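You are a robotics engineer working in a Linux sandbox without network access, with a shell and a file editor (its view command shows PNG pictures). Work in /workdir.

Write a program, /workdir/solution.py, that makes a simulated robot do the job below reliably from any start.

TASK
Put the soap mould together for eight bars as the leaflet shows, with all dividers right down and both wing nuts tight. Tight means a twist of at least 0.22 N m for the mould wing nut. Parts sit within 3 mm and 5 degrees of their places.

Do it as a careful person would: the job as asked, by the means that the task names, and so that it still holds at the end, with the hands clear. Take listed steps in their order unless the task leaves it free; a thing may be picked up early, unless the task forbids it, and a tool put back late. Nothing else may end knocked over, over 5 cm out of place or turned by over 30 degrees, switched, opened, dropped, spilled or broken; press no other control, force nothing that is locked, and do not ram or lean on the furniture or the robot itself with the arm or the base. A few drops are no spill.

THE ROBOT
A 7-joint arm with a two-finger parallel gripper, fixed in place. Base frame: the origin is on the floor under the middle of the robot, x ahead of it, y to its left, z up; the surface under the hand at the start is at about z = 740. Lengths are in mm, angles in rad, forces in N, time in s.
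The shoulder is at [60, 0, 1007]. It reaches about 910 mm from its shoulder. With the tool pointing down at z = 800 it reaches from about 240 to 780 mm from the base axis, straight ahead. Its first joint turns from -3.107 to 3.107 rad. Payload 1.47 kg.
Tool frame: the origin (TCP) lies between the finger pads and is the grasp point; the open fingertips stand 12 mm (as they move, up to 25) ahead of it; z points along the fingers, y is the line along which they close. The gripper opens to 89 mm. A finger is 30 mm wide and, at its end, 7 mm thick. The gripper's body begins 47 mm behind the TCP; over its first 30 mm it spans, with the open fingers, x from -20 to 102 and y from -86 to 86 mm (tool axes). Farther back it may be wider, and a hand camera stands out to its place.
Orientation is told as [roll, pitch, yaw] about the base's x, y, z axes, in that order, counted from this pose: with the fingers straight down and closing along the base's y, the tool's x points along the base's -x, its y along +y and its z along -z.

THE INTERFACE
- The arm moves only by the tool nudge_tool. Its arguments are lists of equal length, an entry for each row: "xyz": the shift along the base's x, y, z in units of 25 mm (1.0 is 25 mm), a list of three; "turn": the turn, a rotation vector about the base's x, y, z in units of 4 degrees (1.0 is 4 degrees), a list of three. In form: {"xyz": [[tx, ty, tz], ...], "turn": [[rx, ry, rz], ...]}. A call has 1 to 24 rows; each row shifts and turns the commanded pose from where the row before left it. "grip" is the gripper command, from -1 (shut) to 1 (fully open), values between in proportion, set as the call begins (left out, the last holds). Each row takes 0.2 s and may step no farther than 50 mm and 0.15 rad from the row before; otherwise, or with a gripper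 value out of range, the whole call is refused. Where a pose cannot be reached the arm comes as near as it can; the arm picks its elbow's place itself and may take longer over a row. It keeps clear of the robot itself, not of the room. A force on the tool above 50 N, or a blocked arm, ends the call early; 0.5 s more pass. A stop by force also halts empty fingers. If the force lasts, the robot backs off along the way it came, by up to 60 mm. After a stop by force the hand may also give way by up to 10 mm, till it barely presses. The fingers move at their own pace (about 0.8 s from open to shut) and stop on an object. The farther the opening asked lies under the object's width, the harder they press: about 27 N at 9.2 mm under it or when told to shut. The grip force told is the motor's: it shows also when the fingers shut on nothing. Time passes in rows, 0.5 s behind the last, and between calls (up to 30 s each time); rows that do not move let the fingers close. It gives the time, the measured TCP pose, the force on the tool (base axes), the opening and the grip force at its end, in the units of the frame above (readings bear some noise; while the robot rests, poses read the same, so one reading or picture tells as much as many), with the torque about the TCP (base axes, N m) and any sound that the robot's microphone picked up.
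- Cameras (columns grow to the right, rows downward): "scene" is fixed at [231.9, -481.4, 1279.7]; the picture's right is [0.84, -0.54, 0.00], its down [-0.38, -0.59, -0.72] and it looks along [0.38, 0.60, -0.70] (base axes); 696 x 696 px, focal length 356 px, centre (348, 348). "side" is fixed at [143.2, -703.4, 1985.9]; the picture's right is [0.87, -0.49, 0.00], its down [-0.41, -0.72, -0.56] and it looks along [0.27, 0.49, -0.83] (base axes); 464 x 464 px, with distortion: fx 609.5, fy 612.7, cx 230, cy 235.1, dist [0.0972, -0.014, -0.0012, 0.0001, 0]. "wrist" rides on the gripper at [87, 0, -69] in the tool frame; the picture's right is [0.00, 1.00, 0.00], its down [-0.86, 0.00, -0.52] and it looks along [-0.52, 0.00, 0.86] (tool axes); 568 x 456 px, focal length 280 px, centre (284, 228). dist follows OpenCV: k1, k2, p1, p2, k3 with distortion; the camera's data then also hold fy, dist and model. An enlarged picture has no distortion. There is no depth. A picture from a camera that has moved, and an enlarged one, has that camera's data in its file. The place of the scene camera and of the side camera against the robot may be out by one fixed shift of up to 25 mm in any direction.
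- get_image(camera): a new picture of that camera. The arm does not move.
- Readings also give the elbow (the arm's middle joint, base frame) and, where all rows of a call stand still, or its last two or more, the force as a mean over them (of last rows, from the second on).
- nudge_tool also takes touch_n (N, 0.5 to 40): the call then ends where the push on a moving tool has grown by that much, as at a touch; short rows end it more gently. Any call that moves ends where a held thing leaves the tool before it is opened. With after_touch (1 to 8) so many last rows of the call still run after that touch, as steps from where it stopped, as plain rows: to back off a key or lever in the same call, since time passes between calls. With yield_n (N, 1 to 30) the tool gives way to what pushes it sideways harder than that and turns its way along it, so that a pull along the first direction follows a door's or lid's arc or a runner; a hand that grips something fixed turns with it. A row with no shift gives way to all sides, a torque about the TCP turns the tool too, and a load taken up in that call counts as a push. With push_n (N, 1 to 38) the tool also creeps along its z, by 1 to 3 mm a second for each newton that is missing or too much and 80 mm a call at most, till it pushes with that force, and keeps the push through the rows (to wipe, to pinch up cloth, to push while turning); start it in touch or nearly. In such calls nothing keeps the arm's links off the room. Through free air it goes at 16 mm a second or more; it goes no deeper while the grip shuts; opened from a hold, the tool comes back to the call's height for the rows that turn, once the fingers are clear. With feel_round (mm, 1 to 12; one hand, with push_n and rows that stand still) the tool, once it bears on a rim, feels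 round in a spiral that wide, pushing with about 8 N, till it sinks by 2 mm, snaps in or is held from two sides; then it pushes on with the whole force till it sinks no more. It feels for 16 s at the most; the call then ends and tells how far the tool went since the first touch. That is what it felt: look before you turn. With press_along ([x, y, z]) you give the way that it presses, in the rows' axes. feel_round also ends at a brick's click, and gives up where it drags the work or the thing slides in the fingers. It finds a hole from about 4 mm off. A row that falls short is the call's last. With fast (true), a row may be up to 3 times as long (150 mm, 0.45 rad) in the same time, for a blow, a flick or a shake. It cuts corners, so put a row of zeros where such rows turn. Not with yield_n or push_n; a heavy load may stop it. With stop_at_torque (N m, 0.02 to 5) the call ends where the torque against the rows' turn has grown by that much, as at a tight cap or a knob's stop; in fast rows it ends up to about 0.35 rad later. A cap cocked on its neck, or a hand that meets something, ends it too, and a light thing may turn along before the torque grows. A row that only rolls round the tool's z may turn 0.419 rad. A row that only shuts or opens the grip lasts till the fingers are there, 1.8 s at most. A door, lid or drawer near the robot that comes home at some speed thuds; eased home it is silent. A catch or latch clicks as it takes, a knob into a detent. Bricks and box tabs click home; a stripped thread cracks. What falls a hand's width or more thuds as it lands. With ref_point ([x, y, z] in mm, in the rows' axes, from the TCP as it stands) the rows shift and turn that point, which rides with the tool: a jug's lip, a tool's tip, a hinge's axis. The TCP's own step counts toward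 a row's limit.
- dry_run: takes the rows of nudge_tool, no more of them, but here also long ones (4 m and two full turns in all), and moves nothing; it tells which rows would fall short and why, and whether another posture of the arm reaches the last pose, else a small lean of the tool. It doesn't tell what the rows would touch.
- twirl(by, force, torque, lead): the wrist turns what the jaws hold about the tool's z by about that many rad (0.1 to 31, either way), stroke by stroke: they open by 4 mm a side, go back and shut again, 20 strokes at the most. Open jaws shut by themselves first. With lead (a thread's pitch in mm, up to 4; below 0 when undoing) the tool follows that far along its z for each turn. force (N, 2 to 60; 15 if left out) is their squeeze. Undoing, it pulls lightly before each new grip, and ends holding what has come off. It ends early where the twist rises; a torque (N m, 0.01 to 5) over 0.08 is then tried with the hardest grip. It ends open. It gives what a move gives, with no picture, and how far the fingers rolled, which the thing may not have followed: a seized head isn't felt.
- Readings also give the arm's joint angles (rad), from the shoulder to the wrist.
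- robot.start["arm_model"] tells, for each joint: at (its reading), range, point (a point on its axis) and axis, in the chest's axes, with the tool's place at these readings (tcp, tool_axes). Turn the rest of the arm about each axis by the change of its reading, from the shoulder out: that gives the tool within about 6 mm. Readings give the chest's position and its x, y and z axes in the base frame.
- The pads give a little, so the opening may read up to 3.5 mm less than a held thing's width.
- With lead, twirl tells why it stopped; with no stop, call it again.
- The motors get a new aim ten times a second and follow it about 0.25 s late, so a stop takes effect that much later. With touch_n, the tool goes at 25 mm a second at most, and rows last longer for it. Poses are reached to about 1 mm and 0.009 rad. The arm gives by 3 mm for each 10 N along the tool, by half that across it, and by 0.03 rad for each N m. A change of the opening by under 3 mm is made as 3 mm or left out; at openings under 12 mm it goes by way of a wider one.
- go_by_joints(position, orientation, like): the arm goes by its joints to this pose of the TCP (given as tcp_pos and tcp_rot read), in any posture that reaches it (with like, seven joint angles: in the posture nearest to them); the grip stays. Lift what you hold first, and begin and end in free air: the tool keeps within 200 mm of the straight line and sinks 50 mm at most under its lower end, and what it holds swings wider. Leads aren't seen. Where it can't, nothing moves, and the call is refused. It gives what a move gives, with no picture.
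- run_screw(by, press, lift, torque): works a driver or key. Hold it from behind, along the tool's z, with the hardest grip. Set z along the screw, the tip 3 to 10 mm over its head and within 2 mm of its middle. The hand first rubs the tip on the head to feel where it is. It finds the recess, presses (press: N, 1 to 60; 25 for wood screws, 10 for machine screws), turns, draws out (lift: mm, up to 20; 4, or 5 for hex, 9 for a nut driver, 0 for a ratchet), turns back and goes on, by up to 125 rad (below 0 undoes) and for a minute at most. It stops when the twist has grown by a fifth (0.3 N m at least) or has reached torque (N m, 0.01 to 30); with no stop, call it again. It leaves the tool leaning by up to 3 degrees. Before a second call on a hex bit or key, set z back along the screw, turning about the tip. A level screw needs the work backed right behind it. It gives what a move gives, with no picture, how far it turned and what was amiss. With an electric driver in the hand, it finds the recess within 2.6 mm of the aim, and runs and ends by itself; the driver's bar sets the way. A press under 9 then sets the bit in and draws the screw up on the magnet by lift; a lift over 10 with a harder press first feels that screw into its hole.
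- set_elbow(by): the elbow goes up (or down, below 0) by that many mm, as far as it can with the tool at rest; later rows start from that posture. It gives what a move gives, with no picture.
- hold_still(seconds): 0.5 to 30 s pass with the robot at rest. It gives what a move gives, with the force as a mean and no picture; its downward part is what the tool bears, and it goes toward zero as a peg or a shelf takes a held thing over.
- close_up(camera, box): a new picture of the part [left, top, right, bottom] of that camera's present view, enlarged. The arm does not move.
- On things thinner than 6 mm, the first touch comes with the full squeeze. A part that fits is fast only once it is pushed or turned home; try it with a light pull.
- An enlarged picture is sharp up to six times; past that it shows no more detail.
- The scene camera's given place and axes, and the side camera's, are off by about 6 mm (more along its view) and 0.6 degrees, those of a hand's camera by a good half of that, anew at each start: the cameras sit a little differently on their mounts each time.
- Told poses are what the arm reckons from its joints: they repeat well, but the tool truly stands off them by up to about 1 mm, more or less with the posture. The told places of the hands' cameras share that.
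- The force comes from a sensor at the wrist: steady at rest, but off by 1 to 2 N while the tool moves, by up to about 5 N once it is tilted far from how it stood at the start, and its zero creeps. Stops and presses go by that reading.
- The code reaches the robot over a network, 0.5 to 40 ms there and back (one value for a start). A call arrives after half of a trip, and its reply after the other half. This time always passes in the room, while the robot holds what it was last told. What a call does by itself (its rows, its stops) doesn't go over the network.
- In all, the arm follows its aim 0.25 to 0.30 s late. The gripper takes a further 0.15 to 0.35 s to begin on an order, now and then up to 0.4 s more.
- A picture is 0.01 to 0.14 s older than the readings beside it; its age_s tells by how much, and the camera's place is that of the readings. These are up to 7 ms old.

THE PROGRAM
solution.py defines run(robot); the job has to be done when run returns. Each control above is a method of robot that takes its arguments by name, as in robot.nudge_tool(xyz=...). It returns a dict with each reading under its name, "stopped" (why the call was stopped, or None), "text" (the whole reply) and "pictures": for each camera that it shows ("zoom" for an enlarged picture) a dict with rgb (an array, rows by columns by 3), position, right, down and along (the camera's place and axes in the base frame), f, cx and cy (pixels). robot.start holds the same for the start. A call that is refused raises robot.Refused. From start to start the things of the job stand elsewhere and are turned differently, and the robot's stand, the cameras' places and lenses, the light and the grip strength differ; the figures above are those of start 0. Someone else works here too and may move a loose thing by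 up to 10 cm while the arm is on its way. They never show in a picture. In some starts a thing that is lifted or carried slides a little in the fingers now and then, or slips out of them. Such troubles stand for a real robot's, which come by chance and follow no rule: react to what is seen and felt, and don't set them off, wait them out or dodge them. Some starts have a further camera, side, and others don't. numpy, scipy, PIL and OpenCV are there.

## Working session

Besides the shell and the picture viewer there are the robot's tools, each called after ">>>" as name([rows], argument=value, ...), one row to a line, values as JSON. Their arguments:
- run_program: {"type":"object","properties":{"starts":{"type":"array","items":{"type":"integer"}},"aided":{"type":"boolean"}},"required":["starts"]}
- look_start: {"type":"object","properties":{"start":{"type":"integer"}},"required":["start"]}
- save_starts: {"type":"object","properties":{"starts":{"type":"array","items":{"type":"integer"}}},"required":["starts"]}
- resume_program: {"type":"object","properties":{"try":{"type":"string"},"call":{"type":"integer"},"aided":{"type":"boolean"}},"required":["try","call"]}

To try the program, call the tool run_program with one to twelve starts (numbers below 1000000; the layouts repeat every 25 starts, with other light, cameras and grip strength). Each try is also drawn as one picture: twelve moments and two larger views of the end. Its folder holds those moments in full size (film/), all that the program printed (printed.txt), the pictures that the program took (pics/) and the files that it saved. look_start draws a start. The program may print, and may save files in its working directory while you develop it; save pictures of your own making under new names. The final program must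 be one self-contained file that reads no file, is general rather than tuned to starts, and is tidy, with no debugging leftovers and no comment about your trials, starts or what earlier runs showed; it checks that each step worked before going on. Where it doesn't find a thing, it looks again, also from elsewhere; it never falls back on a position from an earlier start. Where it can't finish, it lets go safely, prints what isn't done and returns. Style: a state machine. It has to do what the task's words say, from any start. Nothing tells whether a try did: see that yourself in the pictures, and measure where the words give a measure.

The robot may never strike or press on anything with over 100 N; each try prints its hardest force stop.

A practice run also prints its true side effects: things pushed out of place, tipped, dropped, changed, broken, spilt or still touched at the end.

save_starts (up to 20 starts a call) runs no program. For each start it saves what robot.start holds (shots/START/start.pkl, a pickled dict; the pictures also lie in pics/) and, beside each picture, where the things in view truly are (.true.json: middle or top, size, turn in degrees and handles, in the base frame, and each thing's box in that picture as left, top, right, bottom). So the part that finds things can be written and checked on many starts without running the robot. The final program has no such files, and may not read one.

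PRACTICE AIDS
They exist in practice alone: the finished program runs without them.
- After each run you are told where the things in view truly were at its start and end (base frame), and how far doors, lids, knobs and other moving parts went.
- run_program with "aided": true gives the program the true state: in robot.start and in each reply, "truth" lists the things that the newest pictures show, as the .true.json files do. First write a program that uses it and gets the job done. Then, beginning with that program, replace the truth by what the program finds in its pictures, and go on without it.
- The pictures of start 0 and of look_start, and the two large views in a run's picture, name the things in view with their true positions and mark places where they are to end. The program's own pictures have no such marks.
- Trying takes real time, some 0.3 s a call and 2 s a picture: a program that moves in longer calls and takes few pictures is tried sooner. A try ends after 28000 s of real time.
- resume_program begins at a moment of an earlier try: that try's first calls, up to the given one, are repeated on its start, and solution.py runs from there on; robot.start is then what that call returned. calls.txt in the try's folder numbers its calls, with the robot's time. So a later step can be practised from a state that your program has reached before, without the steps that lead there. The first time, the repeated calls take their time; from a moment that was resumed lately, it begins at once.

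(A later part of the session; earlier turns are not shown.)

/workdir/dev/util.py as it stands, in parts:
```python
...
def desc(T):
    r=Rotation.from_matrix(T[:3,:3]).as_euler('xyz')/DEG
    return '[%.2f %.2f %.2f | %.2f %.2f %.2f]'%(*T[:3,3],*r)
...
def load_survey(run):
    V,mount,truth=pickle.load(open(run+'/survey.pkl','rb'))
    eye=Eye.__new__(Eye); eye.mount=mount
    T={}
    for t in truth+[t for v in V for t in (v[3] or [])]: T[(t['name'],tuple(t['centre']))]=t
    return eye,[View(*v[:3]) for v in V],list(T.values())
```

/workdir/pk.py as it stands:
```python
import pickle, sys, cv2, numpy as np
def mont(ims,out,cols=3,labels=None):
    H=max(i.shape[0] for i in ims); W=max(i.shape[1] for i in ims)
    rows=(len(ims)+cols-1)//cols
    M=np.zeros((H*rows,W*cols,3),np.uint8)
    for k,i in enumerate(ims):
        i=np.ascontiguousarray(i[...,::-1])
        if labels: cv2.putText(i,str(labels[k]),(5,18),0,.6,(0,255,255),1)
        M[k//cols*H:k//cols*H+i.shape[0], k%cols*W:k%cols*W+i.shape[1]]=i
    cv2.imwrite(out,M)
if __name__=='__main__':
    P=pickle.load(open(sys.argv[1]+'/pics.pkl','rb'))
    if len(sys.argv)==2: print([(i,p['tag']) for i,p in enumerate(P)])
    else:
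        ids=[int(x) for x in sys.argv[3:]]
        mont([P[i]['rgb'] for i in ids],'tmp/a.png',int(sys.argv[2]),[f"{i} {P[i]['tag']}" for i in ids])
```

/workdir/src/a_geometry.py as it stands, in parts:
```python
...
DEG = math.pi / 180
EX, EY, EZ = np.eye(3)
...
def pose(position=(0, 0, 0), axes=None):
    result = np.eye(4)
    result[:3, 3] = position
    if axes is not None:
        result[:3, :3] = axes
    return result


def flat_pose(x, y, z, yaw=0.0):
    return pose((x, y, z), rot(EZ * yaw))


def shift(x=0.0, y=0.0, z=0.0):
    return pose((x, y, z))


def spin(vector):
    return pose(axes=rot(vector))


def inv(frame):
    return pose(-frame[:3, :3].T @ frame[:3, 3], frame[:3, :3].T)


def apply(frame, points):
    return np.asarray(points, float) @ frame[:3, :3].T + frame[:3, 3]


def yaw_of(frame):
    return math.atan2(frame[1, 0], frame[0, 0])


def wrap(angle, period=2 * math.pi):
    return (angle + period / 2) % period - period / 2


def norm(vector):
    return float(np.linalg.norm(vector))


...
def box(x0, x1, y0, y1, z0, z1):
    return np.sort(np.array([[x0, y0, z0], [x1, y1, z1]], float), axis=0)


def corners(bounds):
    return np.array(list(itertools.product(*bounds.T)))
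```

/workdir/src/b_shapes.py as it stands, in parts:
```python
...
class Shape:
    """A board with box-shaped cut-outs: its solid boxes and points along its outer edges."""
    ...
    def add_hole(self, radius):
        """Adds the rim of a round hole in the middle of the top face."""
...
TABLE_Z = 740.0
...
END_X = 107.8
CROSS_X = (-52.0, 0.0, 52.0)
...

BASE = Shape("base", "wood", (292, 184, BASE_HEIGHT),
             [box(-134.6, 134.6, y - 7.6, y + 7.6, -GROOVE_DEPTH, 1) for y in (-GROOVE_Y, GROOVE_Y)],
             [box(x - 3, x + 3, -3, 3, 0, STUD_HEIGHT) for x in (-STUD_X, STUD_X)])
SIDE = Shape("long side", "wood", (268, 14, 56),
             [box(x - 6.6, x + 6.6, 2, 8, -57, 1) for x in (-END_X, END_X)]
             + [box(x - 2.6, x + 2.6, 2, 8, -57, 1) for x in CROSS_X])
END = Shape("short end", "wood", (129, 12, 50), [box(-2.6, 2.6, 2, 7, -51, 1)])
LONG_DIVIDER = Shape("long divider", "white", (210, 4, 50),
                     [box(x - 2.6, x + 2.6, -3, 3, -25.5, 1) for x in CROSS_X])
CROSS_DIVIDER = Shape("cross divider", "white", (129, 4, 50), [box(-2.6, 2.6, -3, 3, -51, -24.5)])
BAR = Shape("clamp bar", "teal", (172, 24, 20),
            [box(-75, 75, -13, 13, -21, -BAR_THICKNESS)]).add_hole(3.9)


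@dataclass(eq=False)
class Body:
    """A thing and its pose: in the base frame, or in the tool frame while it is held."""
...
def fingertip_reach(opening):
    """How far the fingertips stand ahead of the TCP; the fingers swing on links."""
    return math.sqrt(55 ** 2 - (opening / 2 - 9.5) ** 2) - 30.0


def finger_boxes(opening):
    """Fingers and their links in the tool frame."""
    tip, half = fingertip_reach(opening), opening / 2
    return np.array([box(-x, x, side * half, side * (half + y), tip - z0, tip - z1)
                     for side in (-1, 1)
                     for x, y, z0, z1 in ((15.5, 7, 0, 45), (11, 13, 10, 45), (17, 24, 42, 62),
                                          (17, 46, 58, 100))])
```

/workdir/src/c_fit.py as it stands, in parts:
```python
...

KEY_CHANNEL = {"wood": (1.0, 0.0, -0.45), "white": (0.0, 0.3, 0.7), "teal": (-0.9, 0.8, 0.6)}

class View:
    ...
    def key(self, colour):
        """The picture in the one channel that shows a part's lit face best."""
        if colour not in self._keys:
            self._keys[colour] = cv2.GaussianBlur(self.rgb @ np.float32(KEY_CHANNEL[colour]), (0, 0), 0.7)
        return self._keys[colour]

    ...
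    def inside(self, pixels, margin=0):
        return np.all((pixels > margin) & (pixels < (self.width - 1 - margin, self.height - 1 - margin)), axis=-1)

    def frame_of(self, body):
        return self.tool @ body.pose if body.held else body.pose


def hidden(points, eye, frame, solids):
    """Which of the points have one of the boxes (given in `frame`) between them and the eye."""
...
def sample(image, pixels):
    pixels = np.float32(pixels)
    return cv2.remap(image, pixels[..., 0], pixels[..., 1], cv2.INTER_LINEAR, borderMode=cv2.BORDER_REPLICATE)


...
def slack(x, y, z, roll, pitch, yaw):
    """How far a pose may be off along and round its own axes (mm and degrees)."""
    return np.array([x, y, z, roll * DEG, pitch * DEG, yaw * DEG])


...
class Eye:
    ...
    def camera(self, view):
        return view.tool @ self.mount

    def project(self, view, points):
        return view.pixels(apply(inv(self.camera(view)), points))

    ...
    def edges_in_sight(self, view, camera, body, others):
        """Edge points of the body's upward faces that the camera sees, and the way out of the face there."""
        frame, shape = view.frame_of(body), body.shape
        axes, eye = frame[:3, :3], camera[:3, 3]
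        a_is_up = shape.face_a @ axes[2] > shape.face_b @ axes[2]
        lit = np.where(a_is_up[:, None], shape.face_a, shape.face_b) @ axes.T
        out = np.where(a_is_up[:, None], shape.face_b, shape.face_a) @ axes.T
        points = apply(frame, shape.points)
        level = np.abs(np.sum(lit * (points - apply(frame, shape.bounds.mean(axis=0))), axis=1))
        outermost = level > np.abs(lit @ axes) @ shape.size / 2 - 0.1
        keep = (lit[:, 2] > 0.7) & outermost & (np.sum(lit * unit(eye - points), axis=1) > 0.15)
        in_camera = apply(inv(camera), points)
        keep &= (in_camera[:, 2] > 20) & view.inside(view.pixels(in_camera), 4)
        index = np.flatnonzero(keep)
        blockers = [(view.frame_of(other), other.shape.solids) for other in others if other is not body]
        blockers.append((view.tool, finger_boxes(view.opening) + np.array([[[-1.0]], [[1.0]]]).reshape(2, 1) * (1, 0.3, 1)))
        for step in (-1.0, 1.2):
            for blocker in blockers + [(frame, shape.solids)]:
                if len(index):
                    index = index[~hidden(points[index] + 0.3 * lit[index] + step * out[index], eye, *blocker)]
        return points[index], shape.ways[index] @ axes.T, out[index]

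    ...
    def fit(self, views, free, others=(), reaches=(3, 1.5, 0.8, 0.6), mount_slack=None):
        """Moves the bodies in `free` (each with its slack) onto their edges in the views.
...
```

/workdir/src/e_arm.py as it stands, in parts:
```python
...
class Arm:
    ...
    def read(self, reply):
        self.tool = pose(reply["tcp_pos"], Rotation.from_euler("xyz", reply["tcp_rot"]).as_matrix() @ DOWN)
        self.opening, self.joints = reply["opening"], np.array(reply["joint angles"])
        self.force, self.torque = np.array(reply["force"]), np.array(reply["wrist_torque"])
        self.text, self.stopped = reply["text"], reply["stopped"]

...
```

View /workdir/tmp/a.png

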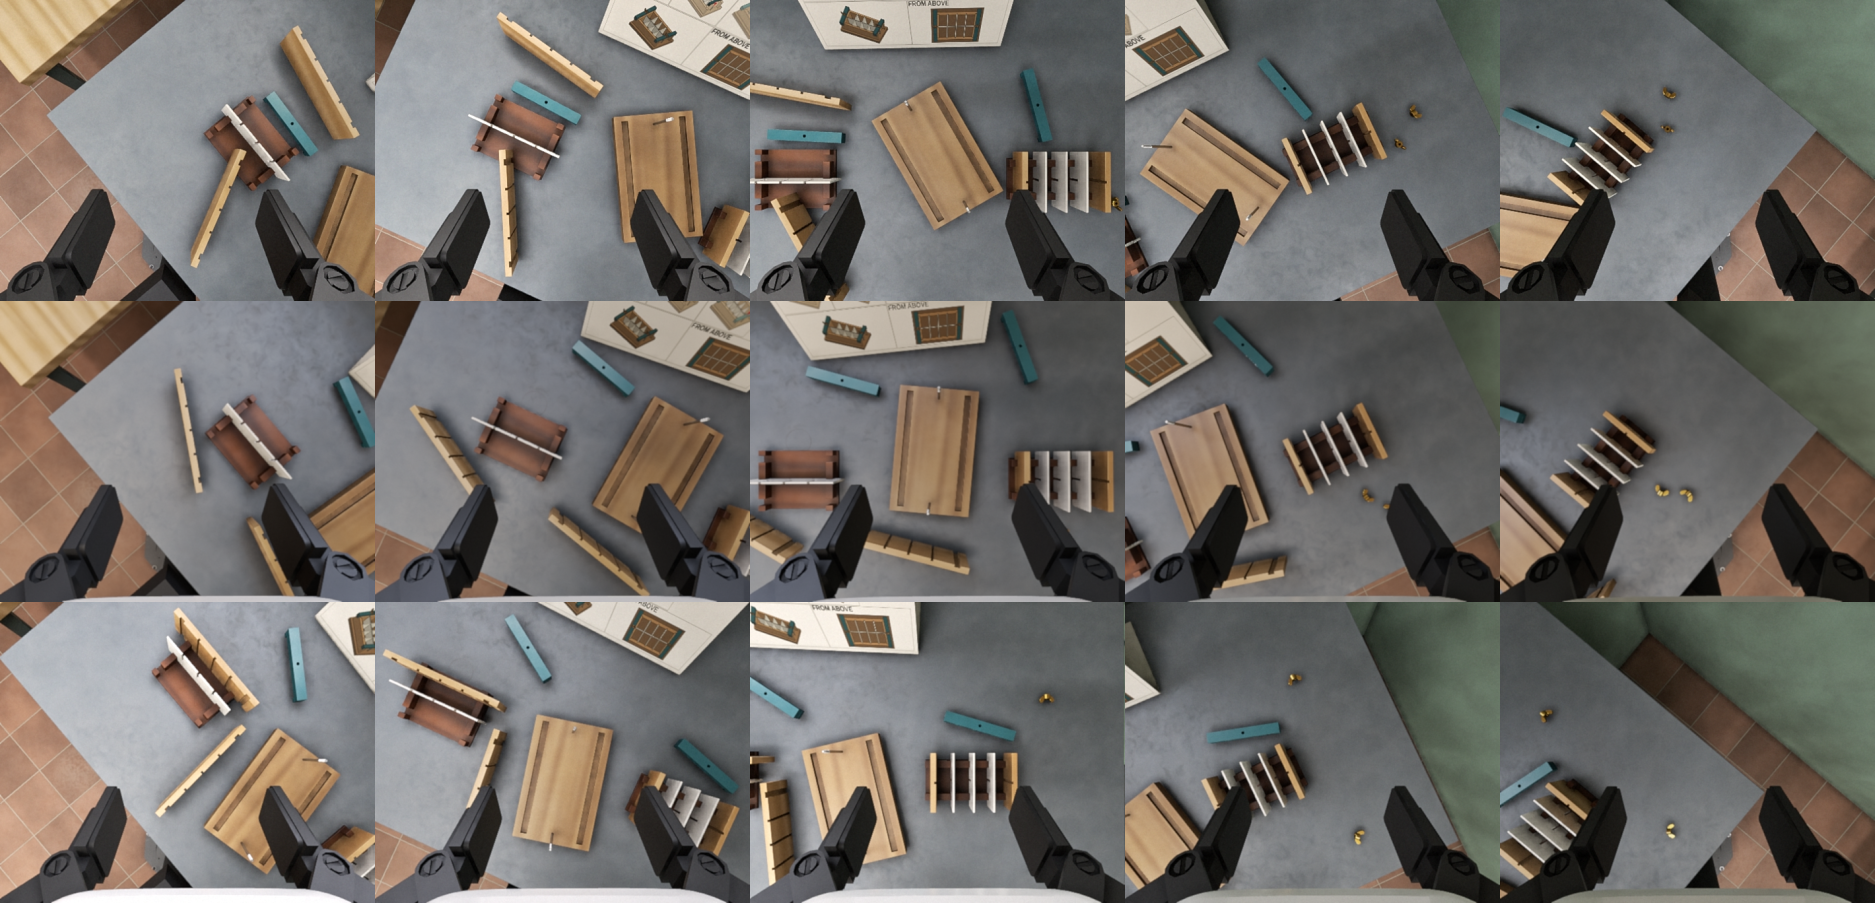

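```bash
cd /workdir/src; python3 - <<'EOF'
s=open('b_shapes.py').read()
s=s.replace('BASE = Shape("base", "wood"','BASE = Shape("base", "dull wood"')
a=s.index('def finger_boxes')
s=s[:a]+'''def finger_boxes(opening):
    """Fingers and their links in the tool frame."""
    tip, half = fingertip_reach(opening), opening / 2
    pieces = ((15.5, 7, 0, 39), (9, 13, 9, 39), (15, 19, 39, 52), (13, 35, 50, 62), (13, 51, 59, 95))
    return np.array([box(-x, x, side * half, side * (half + y), tip - z0, tip - z1)
                     for side in (-1, 1) for x, y, z0, z1 in pieces])


HAND_BOXES = np.array([box(-25, 25, -52, 52, -90, -47), box(-37, 37, -52, 52, -150, -90),
                       box(-56, -30, -16, 16, -117, -80), box(37, 80, -6, 6, -125, -90),
                       box(74, 108, -15, 15, -97, -64), box(-42, 42, -52, 52, -300, -150)])


'''
open('b_shapes.py','w').write(s)
s=open('c_fit.py').read()
s=s.replace('''KEY_CHANNEL = {"wood": (1.0, 0.0, -0.45), "white": (0.0, 0.3, 0.7), "teal": (-0.9, 0.8, 0.6)}''',
'''KEY_CHANNEL = {"wood": (1.0, 0.2, -0.35), "dull wood": (1.3, 0.0, -0.8), "white": (0.2, 0.3, 0.5),
               "teal": (-1.2, 0.9, 0.7)}''')
s=s.replace('''finger_boxes(view.opening) + np.array([[[-1.0]], [[1.0]]]).reshape(2, 1) * (1, 0.3, 1)))''','''finger_boxes(view.opening) + box(-1, 1, -0.3, 0.3, -1, 1)))''')
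open('c_fit.py','w').write(s)
EOF
cat > d_find.py <<'EOF'
# ---------------------------------------------------------------- finding things on the table

def outline_mask(eye, view, frame, solids, grow=0):
    """The pixels that the boxes cover."""
    mask = np.zeros((view.height, view.width), np.uint8)
    to_camera = inv(eye.camera(view)) @ frame
    for solid in solids:
        points = apply(to_camera, corners(solid + box(-grow, grow, -grow, grow, -grow, grow)))
        if points[:, 2].max() > 10:
            points[:, 2] = np.maximum(points[:, 2], 10)
            cv2.fillConvexPoly(mask, cv2.convexHull(np.int32(np.round(view.pixels(points)))), 1)
    return mask > 0


def balanced(view):
    """The picture in units of its commonest colour, which from above is that of the table."""
    return view.rgb / np.maximum(np.median(view.rgb[::3, ::3].reshape(-1, 3), axis=0), 1)


class Chart:
    """Several views laid over each other on a level grid; rows run along x, columns along y."""

    def __init__(self, eye, views, area, cell):
        self.eye, self.views, self.cell = eye, views, cell
        self.origin = area[0, :2]
        self.grid = np.stack(np.meshgrid(*(np.arange(*area[:, k], cell) for k in (0, 1)), indexing="ij"), axis=-1)
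        self.colours = [balanced(view) for view in views]
        self.clear = [~outline_mask(eye, view, view.tool, np.r_[finger_boxes(view.opening), HAND_BOXES[:1]], 3)
                      for view in views]

    def layers(self, z, images, masks=None):
        """Each view's image at the height z, with the cells that the view covers."""
        points = np.concatenate([self.grid, np.full(self.grid.shape[:2] + (1,), z)], axis=-1)
        for view, image, mask in zip(self.views, images, masks or self.clear):
            pixels = self.eye.project(view, points)
            yield sample(image, pixels), view.inside(pixels, 2) & (sample(np.float32(mask), pixels) > 0.99)

    def agreed(self, z, images, masks=None):
        """The least value that any view shows in each cell; NaN where none shows it."""
        return np.fmin.reduce([np.where(valid, layer, np.nan) for layer, valid in self.layers(z, images, masks)])

    def slopes(self, z, colour):
        """The mean, capped gradient of a key channel; only edges at the height z add up."""
        total, count = np.zeros(self.grid.shape, np.float32), np.zeros(self.grid.shape[:2], np.float32)
        for layer, valid in self.layers(z, [image @ np.float32(KEY_CHANNEL[colour]) for image in self.colours]):
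            slope = np.stack(np.gradient(cv2.GaussianBlur(layer, (0, 0), 0.8), self.cell), axis=-1)
            total += slope / (np.linalg.norm(slope, axis=-1, keepdims=True) + 0.05) * valid[..., None]
            count += valid
        return total / np.maximum(count, 1)[..., None]

    def turned(self, slopes, yaw):
        """The gradient across the direction yaw on a grid whose columns run along it, and that grid's frame."""
        along, across = np.array([math.cos(yaw), math.sin(yaw)]), np.array([-math.sin(yaw), math.cos(yaw)])
        extent = np.array(slopes.shape[:2], float)
        columns, rows = int(np.abs(along) @ extent) + 1, int(np.abs(across) @ extent) + 1
        first = extent / 2 - along * columns / 2 - across * rows / 2
        to_grid = np.c_[along, across, first]
        image = cv2.warpAffine(slopes @ np.float32(across), to_grid[::-1].copy(), (columns, rows),
                               flags=cv2.INTER_LINEAR | cv2.WARP_INVERSE_MAP)
        return image, lambda column, row: self.origin + self.cell * (to_grid @ (column, row, 1))

    def ribbons(self, z, colour, length, width, count=8):
        """The likeliest level rectangles of this size, as poses."""
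        slopes = self.slopes(z, colour)
        half, run = max(1, round(width / 2 / self.cell)), round(length / self.cell)
        found = []
        for yaw in np.arange(0, math.pi, max(1.5 * DEG, 2.5 * self.cell / length)):
            image, place = self.turned(slopes, yaw)
            image = cv2.blur(image, (max(3, run // 12), 1))
            rising, falling = (cv2.dilate(sign * image, np.ones((3, 1), np.uint8)) for sign in (1, -1))
            ribbon = np.minimum(np.roll(rising, half, 0), np.roll(falling, -half, 0)).clip(0)
            beyond, overhang = cv2.blur(ribbon, (round(16 / self.cell), 1)), round((length / 2 + 14) / self.cell)
            halves = cv2.blur(ribbon, (run // 2, 1))
            score = (np.minimum(np.roll(halves, run // 4, 1), np.roll(halves, -(run // 4), 1))
                     + cv2.blur(ribbon, (run, 1))
                     - np.maximum(np.roll(beyond, overhang, 1), np.roll(beyond, -overhang, 1))) / 2
            score = cv2.blur(score, (1, 3))
            for _ in range(count):
                _, best, _, (column, row) = cv2.minMaxLoc(score)
                if best < 0.1:
                    break
                found.append((best, flat_pose(*place(column, row), z, yaw)))
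                score[max(0, row - half - 6):row + half + 7, max(0, column - run // 2):column + run // 2] = 0
        chosen = []
        for _, frame in sorted(found, key=lambda entry: -entry[0]):
            offsets = [np.abs(apply(inv(other), frame[:3, 3])[:2]) for other in chosen]
            if len(chosen) < count and not any(np.all(offset < (length / 2, width / 2 + 8)) for offset in offsets):
                chosen.append(frame)
        return chosen

    def colour_of(self, body):
        """The typical balanced colour along the middle of the body's upper face."""
        middle = body.shape.bounds.mean(axis=0)
        up = np.round(body.pose[2, :3]) * body.shape.size / 2
        points = apply(body.pose, middle + up + np.outer(np.linspace(-0.4, 0.4, 24) * body.shape.size[0], EX))
        seen = []
        for view, image, mask in zip(self.views, self.colours, self.clear):
            pixels = self.eye.project(view, points)
            valid = view.inside(pixels, 2) & (sample(np.float32(mask), pixels[None])[0] > 0.99)
            seen += list(sample(image, pixels[None])[0][valid])
        return np.median(seen, axis=0) if seen else np.ones(3)

    def leaflet(self):
        """The leaflet as a slanted slab, found by its long, bright lower edge; None where it is not seen."""
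        slopes = self.slopes(TABLE_Z, "white") * (np.linalg.norm(self.grid, axis=-1, keepdims=True) > 600)
        run, best = round(LEAFLET.size[0] / self.cell), (0.25, None)
        for yaw in np.arange(-135, -45, 1.0) * DEG:
            image, place = self.turned(slopes, yaw)
            image = cv2.dilate(image, np.ones((3, 1), np.uint8))
            pieces = cv2.blur(image, (run // 5, 1))
            score = np.min([np.roll(pieces, k * run // 5, 1) for k in range(-2, 3)], axis=0)
            _, value, _, cell = cv2.minMaxLoc((score + cv2.blur(image, (run, 1)) * (score > 0.1)) / 2)
            if value > best[0]:
                best = value, flat_pose(*place(*cell), TABLE_Z, yaw)
        if best[1] is None:
            return None
        return Body(LEAFLET, best[1] @ spin(-EX * LEAFLET_LEAN) @ shift(0, LEAFLET.size[1] / 2, LEAFLET.size[2]))


def has_colour(name, rgb):
    red, green, blue = rgb
    if name == "teal":
        return blue > 1.15 * red
    if name == "white":
        return green > 1.25 and 0.9 < red / blue < 1.16
    return red > 1.1 and red > 1.08 * blue and green > blue


def grooves_to_the_left(eye, views, body):
    """Above zero where the dark notches of a side or an end lie on its +y edge, as its shape has them."""
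    spots = (-END_X, *CROSS_X, END_X) if body.shape is SIDE else (0.0,)
    inset, evidence = body.shape.size[1] / 2 - 1.7, 0.0
    for view, x, side in itertools.product(views, spots, (-1, 1)):
        points = apply(view.frame_of(body), [(x + dx, side * inset, 0) for dx in (0, -13, 13)])
        pixels, eye_place = eye.project(view, points), eye.camera(view)[:3, 3]
        if np.all(view.inside(pixels, 2)) and not np.any(hidden(points, eye_place, view.tool, finger_boxes(view.opening))):
            notch, *beside = sample(view.key("wood"), pixels[None])[0]
            evidence += side * max(0.0, 1 - notch / max(min(beside), 1)) * view.f / norm(points[0] - eye_place)
    return evidence


HALF_TURN = spin(EZ * math.pi)
STANDING = slack(8, 4, 3, 0.3, 1.5, 2)


def find_boards(chart, shape, heights, others=(), count=6):
    """Standing boards of this shape that the views bear out, the surest first."""
    eye, found = chart.eye, []
    for z in heights:
        for frame in chart.ribbons(z, shape.colour, *shape.size[:2], count):
            body = Body(shape, frame)
            reaches = (8, 5, 3, 2) if shape is BASE else (4, 3, 2, 2)
            match = eye.fit(chart.views, {body: STANDING}, others, reaches)[body]
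            if match.seen > 40 and match.share > 0.6 and has_colour(shape.colour, chart.colour_of(body)):
                found.append((match.share, body))
    chosen = []
    for _, body in sorted(found, key=lambda entry: -entry[0]):
        if not any(overlap(body, other) for other in chosen + list(others)):
            if shape in (SIDE, END) and grooves_to_the_left(eye, chart.views, body) < 0:
                body.pose = body.pose @ HALF_TURN
            chosen.append(body)
    return chosen


def overlap(body, other):
    """Whether a good part of the body lies inside the other one."""
    spine = body.shape.bounds.mean(axis=0) + np.outer(np.linspace(-0.5, 0.5, 21) * body.shape.size[0], EX)
    points = apply(inv(other.pose) @ body.pose, spine)
    low, high = other.shape.bounds + box(-4, 4, -4, 4, -4, 4)
    return np.mean(np.all((points > low) & (points < high), axis=1)) > 0.3


EOF
python3 - <<'EOF'
s=open('/workdir/src/b_shapes.py').read()
s=s.replace('''.add_hole(3.9)
''','''.add_hole(3.9)
LEAFLET, LEAFLET_LEAN = Shape("leaflet", "white", (430, 30, 305)), 28 * DEG
''')
open('/workdir/src/b_shapes.py','w').write(s)
EOF
cd ..; cat > dev/t8.py <<'EOF'
exec(open('/workdir/dev/util.py').read())
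NAME={BASE:'soap mould base',SIDE:'long mould side',END:'short mould end',LONG_DIVIDER:'long divider',CROSS_DIVIDER:'cross divider',BAR:'teal clamp bar'}
for run in sys.argv[1:]:
    eye,V,T=load_survey(run); t0=time.time()
    area=box(170,1000,-720,760,0,0)
    coarse=Chart(eye,V,area,3.0); B=find_boards(coarse,BASE,[760],count=3)
    eye.fit(V,{B[0]:slack(10,10,.7,.1,.1,3)},reaches=(5,3,2,1.5),mount_slack=slack(3,3,3,.4,.4,.4))
    L=coarse.leaflet(); ch=Chart(eye,V,area,2.0); out=[]; known=[B[0]]
    res={BASE:B}
    for sh,hs in ((SIDE,[799]),(END,[796]),(LONG_DIVIDER,[796]),(CROSS_DIVIDER,[796]),(BAR,[760])):
        res[sh]=find_boards(ch,sh,hs,known); known+=res[sh]
    for sh,bs in res.items():
        tr=[t for t in T if t['name']==NAME[sh]]; s=sh.name+':'
        if len(bs)!=len(tr): s+=' COUNT %d/%d'%(len(bs),len(tr))
        for b in bs:
            t=min(tr,key=lambda t:norm(b.pose[:2,3]-t['centre'][:2])); d=norm(b.pose[:2,3]-t['centre'][:2]); a=wrap(yaw_of(b.pose)-t['yaw']*DEG,2*math.pi if sh in(SIDE,END) else math.pi)/DEG
            if d>3 or abs(a)>1.5: s+=' BAD(%.0f,%.0f,%s,%s)'%(d,a,b.pose[:3,3].round(),ch.colour_of(b))
        if s[-1]!=':': out.append(s)
    lf=[(t['centre'],t['yaw']) for t in T if 'leaf' in t['name']]
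    print(run[-8:],'%.1fs'%(time.time()-t0),out,None if L is None else (apply(L.pose,[0,-15,-305]).round(),round(yaw_of(L.pose)/DEG)),lf)
EOF
python3 dev/t8.py runs/006_start{0,1,2,3,4,5,6,7,8,9,10,11}
```

```text
6_start0 9.5s ['long side: BAD(3,0,[406. 453. 801.],[1.73 1.64 1.48])'] (array([862., -26., 740.]), -88) []
6_start1 9.9s ['cross divider: COUNT 4/3 BAD(1010,-0,[211. 726. 796.],[1.25 1.26 1.19])'] (array([853.,  57., 740.]), -88) []
6_start2 9.2s ['base: BAD(4,-1,[584.  28. 763.],[1.33 1.13 0.86])', 'long side: COUNT 1/2 BAD(5,-0,[485. 327. 806.],[1.66 1.55 1.34])', 'short end: BAD(4,-0,[ 531. -364.  797.],[1.72 1.34 0.88]) BAD(3,-0,[ 532. -189.  797.],[1.97 1.69 1.34])', 'long divider: BAD(12,-0,[534. 320. 800.],[1.73 1.75 1.77])', 'cross divider: COUNT 1/3 BAD(4,-0,[ 531. -232.  797.],[2.02 1.93 1.93])', 'clamp bar: BAD(5,-0,[778. 243. 764.],[0.88 1.23 1.34]) BAD(4,-0,[ 668. -228.  761.],[0.54 0.98 1.07])'] (array([ 753., -117.,  740.]), -78) [([848.0, -89.0, 873.0], -78.0)]
6_start3 9.2s ['cross divider: BAD(788,-0,[203. 558. 795.],[1.35 1.32 1.22])'] (array([911., 125., 740.]), -88) []
6_start4 9.3s ['base: BAD(4,0,[565.  27. 761.],[1.57 1.29 0.99])', 'long side: BAD(4,0,[583. 285. 802.],[1.67 1.47 1.11]) BAD(34,180,[307. 273. 797.],[1.64 1.63 1.39])', 'short end: BAD(4,0,[ 535. -234.  797.],[1.92 1.64 1.24]) BAD(7,-180,[ 530. -408.  798.],[1.81 1.41 0.94])', 'long divider: BAD(3,0,[533. 285. 796.],[1.77 1.79 1.82])', 'cross divider: BAD(5,-0,[ 537. -365.  797.],[2.05 2.   1.99]) BAD(3,0,[ 536. -278.  797.],[1.99 1.95 1.95]) BAD(4,0,[ 536. -322.  796.],[2.01 1.97 1.97])', 'clamp bar: BAD(4,0,[720. 343. 760.],[0.84 1.25 1.4 ]) BAD(6,1,[ 735. -328.  762.],[0.48 0.85 0.93])'] (array([786.,  -8., 740.]), -91) [([882.0, -14.0, 873.0], -91.0)]
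6_start5 8.9s ['cross divider: COUNT 2/3'] (array([844.,  92., 740.]), -84) []
6_start6 8.7s ['long side: COUNT 1/2', 'long divider: COUNT 0/1'] (array([797., 125., 740.]), -100) [([890.0, 112.0, 873.0], -100.0)]
6_start7 8.9s ['base: BAD(35,-0,[427.  13. 759.],[1.6  1.31 1.04])', 'long divider: COUNT 2/1 BAD(562,90,[ 519. -180.  793.],[2.45 2.22 2.24])', 'cross divider: COUNT 2/3'] (array([779.,  21., 740.]), -82) [([875.0, 35.0, 873.0], -83.0)]
6_start8 9.3s ['long side: COUNT 1/2', 'short end: BAD(7,-0,[528.  12. 790.],[2.14 1.82 1.39])', 'long divider: COUNT 0/1', 'cross divider: COUNT 1/3 BAD(33,-0,[502. -76. 790.],[2.3  2.24 2.19])', 'clamp bar: BAD(3,1,[661. -98. 755.],[0.58 1.05 1.11])'] (array([846., 257., 740.]), -93) []
6_start9 9.4s ['long side: COUNT 1/2 BAD(3,0,[583. 385. 803.],[1.71 1.5  1.22])', 'long divider: BAD(474,89,[223. 739. 796.],[1.36 1.29 1.19])', 'cross divider: COUNT 4/3 BAD(525,-90,[533. 344. 797.],[2.08 2.1  2.28])', 'clamp bar: BAD(3,0,[671. 320. 761.],[0.71 1.16 1.37]) BAD(3,0,[ 826. -234.  761.],[0.46 0.87 0.92])'] (array([789.,  57., 740.]), -74) [([881.0, 82.0, 873.0], -74.0)]
_start10 9.4s [] (array([861.,  -3., 740.]), -91) []
_start11 9.5s [] (array([834.,  15., 740.]), -91) [([933.0, 16.0, 873.0], -91.0)]
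```

```bash
cd /workdir; cat >> dev/util.py <<'EOF'
def truth_calibrate(eye,V,T):
    t=[t for t in T if t['name']=='soap mould base'][0]
    b=Body(BASE,flat_pose(*t['centre'][:2],760,t['yaw']*DEG))
    eye.fit(V,{b:slack(.1,.1,.1,.05,.05,1)},reaches=(9,7,5,3,2,1.5),mount_slack=slack(4,4,4,.4,.4,.4))
    return b
EOF
cat > dev/t9.py <<'EOF'
exec(open('/workdir/dev/util.py').read())
ims=[]
for s in (6,8):
    eye,V,T=load_survey(f'runs/006_start{s}'); truth_calibrate(eye,V,T); print(desc(eye.mount))
    ch=Chart(eye,V,box(170,1000,-720,760,0,0),2.0)
    L=[np.where(v[...,None],l,np.nan) for l,v in ch.layers(798,ch.colours)]
    m=np.nan_to_num(np.fmin.reduce(L)); ims.append((m*100).clip(0,255).astype(np.uint8)[::-1,::-1])
    sl=ch.slopes(798,'wood'); ims.append((128+127*np.dstack([sl[...,0],sl[...,1],0*sl[...,0]])).astype(np.uint8)[::-1,::-1])
mont(ims,'tmp/a.png',2)
EOF
python3 dev/t9.py
```

```text
[86.31 -1.57 -73.94 | -31.05 -0.24 90.41]
[87.58 -2.26 -74.62 | -30.77 -0.00 90.23]
```

View /workdir/tmp/a.png

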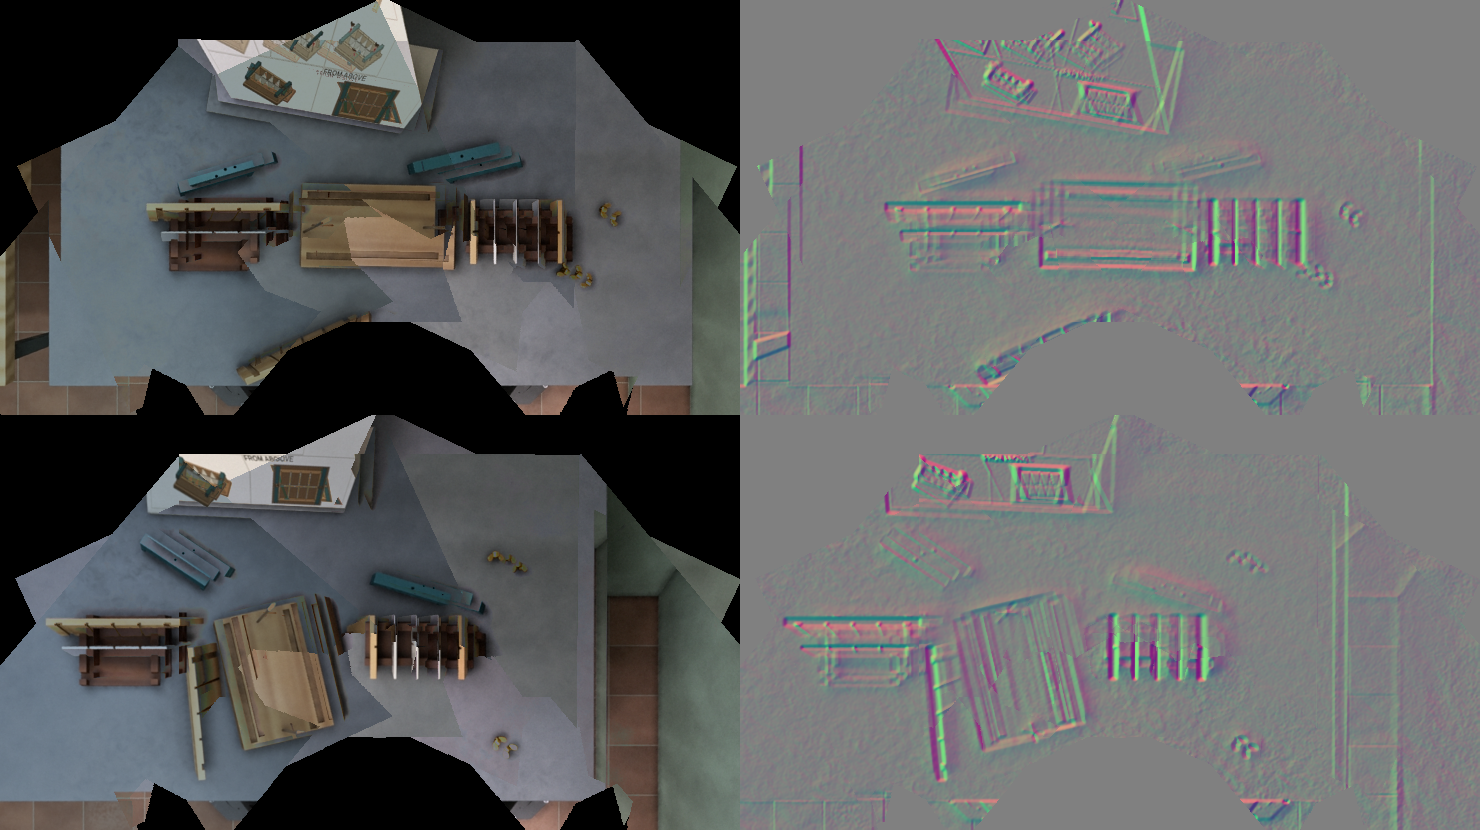

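```bash
cd /workdir && ls && wc -l src/* dev/* && cat src/a_geometry.py src/b_shapes.py
```

```text
dev
mont.py
pics
pk.py
runs
shots
show_truth.py
solution.py
src
start0
tmp
   91 src/a_geometry.py
  111 src/b_shapes.py
  209 src/c_fit.py
  172 src/d_find.py
  143 src/e_arm.py
   11 dev/t1.py
    8 dev/t2.py
   13 dev/t3.py
   33 dev/t4.py
   12 dev/t5.py
   12 dev/t6.py
   14 dev/t7.py
   20 dev/t8.py
    9 dev/t9.py
   32 dev/util.py
   19 dev/x1.py
   30 dev/x2.py
   23 dev/x3.py
   26 dev/x4.py
   73 dev/x_base.py
 1061 total
"""Puts the eight-bar soap mould together, step by step as its leaflet shows.

Lengths are in mm, angles in rad, forces in N. A pose is a 4 x 4 matrix. The frame of a
board-like part has its origin in the middle of its top face, x along it and z up.
"""
import itertools
import math
from dataclasses import dataclass, field

import cv2
import numpy as np
from scipy import ndimage
from scipy.spatial.transform import Rotation

DEG = math.pi / 180
EX, EY, EZ = np.eye(3)


# ---------------------------------------------------------------- poses

def rot(vector):
    return Rotation.from_rotvec(np.asarray(vector, float)).as_matrix()


def rot_vector(matrix):
    return Rotation.from_matrix(matrix).as_rotvec()


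def pose(position=(0, 0, 0), axes=None):
    result = np.eye(4)
    result[:3, 3] = position
    if axes is not None:
        result[:3, :3] = axes
    return result


def flat_pose(x, y, z, yaw=0.0):
    return pose((x, y, z), rot(EZ * yaw))


def shift(x=0.0, y=0.0, z=0.0):
    return pose((x, y, z))


def spin(vector):
    return pose(axes=rot(vector))


def inv(frame):
    return pose(-frame[:3, :3].T @ frame[:3, 3], frame[:3, :3].T)


def apply(frame, points):
    return np.asarray(points, float) @ frame[:3, :3].T + frame[:3, 3]


def yaw_of(frame):
    return math.atan2(frame[1, 0], frame[0, 0])


def wrap(angle, period=2 * math.pi):
    return (angle + period / 2) % period - period / 2


def norm(vector):
    return float(np.linalg.norm(vector))


def unit(vectors):
    vectors = np.asarray(vectors, float)
    return vectors / (np.linalg.norm(vectors, axis=-1, keepdims=True) + 1e-12)


def gap(one, other):
    """Distance and angle between two poses."""
    return norm(one[:3, 3] - other[:3, 3]), norm(rot_vector(one[:3, :3] @ other[:3, :3].T))


def blend(one, other, share):
    turn = rot_vector(other[:3, :3] @ one[:3, :3].T)
    return pose(one[:3, 3] + share * (other[:3, 3] - one[:3, 3]), rot(share * turn) @ one[:3, :3])


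def box(x0, x1, y0, y1, z0, z1):
    return np.sort(np.array([[x0, y0, z0], [x1, y1, z1]], float), axis=0)


def corners(bounds):
    return np.array(list(itertools.product(*bounds.T)))


# ---------------------------------------------------------------- shapes of the parts

class Shape:
    """A board with box-shaped cut-outs: its solid boxes and points along its outer edges."""

    def __init__(self, name, colour, size, cuts=(), extras=()):
        self.name, self.colour, self.size = name, colour, np.array(size, float)
        length, width, height = size
        self.bounds = box(-length / 2, length / 2, -width / 2, width / 2, -height, 0)
        self.solids = [self.bounds]
        for cut in cuts:
            self.solids = [rest for solid in self.solids for rest in self._without(solid, cut)]
        self._sample_edges()
        self.solids = np.array(self.solids + list(extras))

    @staticmethod
    def _without(solid, cut):
        if np.any(cut[0] >= solid[1]) or np.any(cut[1] <= solid[0]):
            return [solid]
        pieces, core = [], solid.copy()
        for axis, end in itertools.product((2, 1, 0), (0, 1)):
            if core[0, axis] < cut[end, axis] < core[1, axis]:
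                piece = core.copy()
                piece[1 - end, axis] = core[end, axis] = cut[end, axis]
                pieces.append(piece)
        return pieces

    def _filled(self, point):
        return any(np.all(point > solid[0]) and np.all(point < solid[1]) for solid in self.solids)

    def _sample_edges(self):
        """Edge points with their direction, the normals of both faces and the length they stand for."""
        marks = [np.unique([solid[:, axis] for solid in self.solids]) for axis in range(3)]
        samples = []
        for along, first, second in ((0, 1, 2), (1, 2, 0), (2, 0, 1)):
            way, one, two = np.eye(3)[[along, first, second]]
            for p, q in itertools.product(marks[first], marks[second]):
                for start, stop in zip(marks[along], marks[along][1:]):
                    middle = way * (start + stop) / 2 + one * p + two * q
                    filled = [(a, b) for a in (-1, 1) for b in (-1, 1)
                              if self._filled(middle + 0.01 * (a * one + b * two))]
                    if len(filled) != 1 or stop - start < 3:
                        continue
                    span = stop - start - 2.4
                    count = max(3, int(span / 3))
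                    for offset in (np.arange(count) + 0.5) / count - 0.5:
                        samples.append((middle + way * span * offset, way,
                                        -filled[0][0] * one, -filled[0][1] * two))
        self.points, self.ways, self.face_a, self.face_b = map(np.array, zip(*samples))

    def add_hole(self, radius):
        """Adds the rim of a round hole in the middle of the top face."""
        angles = np.linspace(0, 2 * math.pi, 20, endpoint=False)
        out = np.c_[np.cos(angles), np.sin(angles), 0 * angles]
        self.points = np.r_[self.points, radius * out]
        self.ways = np.r_[self.ways, np.cross(EZ, out)]
        self.face_a = np.r_[self.face_a, np.tile(EZ, (len(out), 1))]
        self.face_b = np.r_[self.face_b, -out]
        return self


TABLE_Z = 740.0
BASE_HEIGHT = 20.0
GROOVE_Y, GROOVE_DEPTH = 67.0, 6.0
WALL_HEIGHT = 50.0
END_X = 107.8
CROSS_X = (-52.0, 0.0, 52.0)
STUD_X, STUD_HEIGHT = 122.0, 72.7
BAR_THICKNESS = 12.0

BASE = Shape("base", "dull wood", (292, 184, BASE_HEIGHT),
             [box(-134.6, 134.6, y - 7.6, y + 7.6, -GROOVE_DEPTH, 1) for y in (-GROOVE_Y, GROOVE_Y)],
             [box(x - 3, x + 3, -3, 3, 0, STUD_HEIGHT) for x in (-STUD_X, STUD_X)])
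SIDE = Shape("long side", "wood", (268, 14, 56),
             [box(x - 6.6, x + 6.6, 2, 8, -57, 1) for x in (-END_X, END_X)]
             + [box(x - 2.6, x + 2.6, 2, 8, -57, 1) for x in CROSS_X])
END = Shape("short end", "wood", (129, 12, 50), [box(-2.6, 2.6, 2, 7, -51, 1)])
LONG_DIVIDER = Shape("long divider", "white", (210, 4, 50),
                     [box(x - 2.6, x + 2.6, -3, 3, -25.5, 1) for x in CROSS_X])
CROSS_DIVIDER = Shape("cross divider", "white", (129, 4, 50), [box(-2.6, 2.6, -3, 3, -51, -24.5)])
BAR = Shape("clamp bar", "teal", (172, 24, 20),
            [box(-75, 75, -13, 13, -21, -BAR_THICKNESS)]).add_hole(3.9)
LEAFLET, LEAFLET_LEAN = Shape("leaflet", "white", (430, 30, 305)), 28 * DEG


@dataclass(eq=False)
class Body:
    """A thing and its pose: in the base frame, or in the tool frame while it is held."""
    shape: Shape
    pose: np.ndarray
    held: bool = False


def fingertip_reach(opening):
    """How far the fingertips stand ahead of the TCP; the fingers swing on links."""
    return math.sqrt(55 ** 2 - (opening / 2 - 9.5) ** 2) - 30.0


def finger_boxes(opening):
    """Fingers and their links in the tool frame."""
    tip, half = fingertip_reach(opening), opening / 2
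    pieces = ((15.5, 7, 0, 39), (9, 13, 9, 39), (15, 19, 39, 52), (13, 35, 50, 62), (13, 51, 59, 95))
    return np.array([box(-x, x, side * half, side * (half + y), tip - z0, tip - z1)
                     for side in (-1, 1) for x, y, z0, z1 in pieces])


HAND_BOXES = np.array([box(-25, 25, -52, 52, -90, -47), box(-37, 37, -52, 52, -150, -90),
                       box(-56, -30, -16, 16, -117, -80), box(37, 80, -6, 6, -125, -90),
                       box(74, 108, -15, 15, -97, -64), box(-42, 42, -52, 52, -300, -150)])
```

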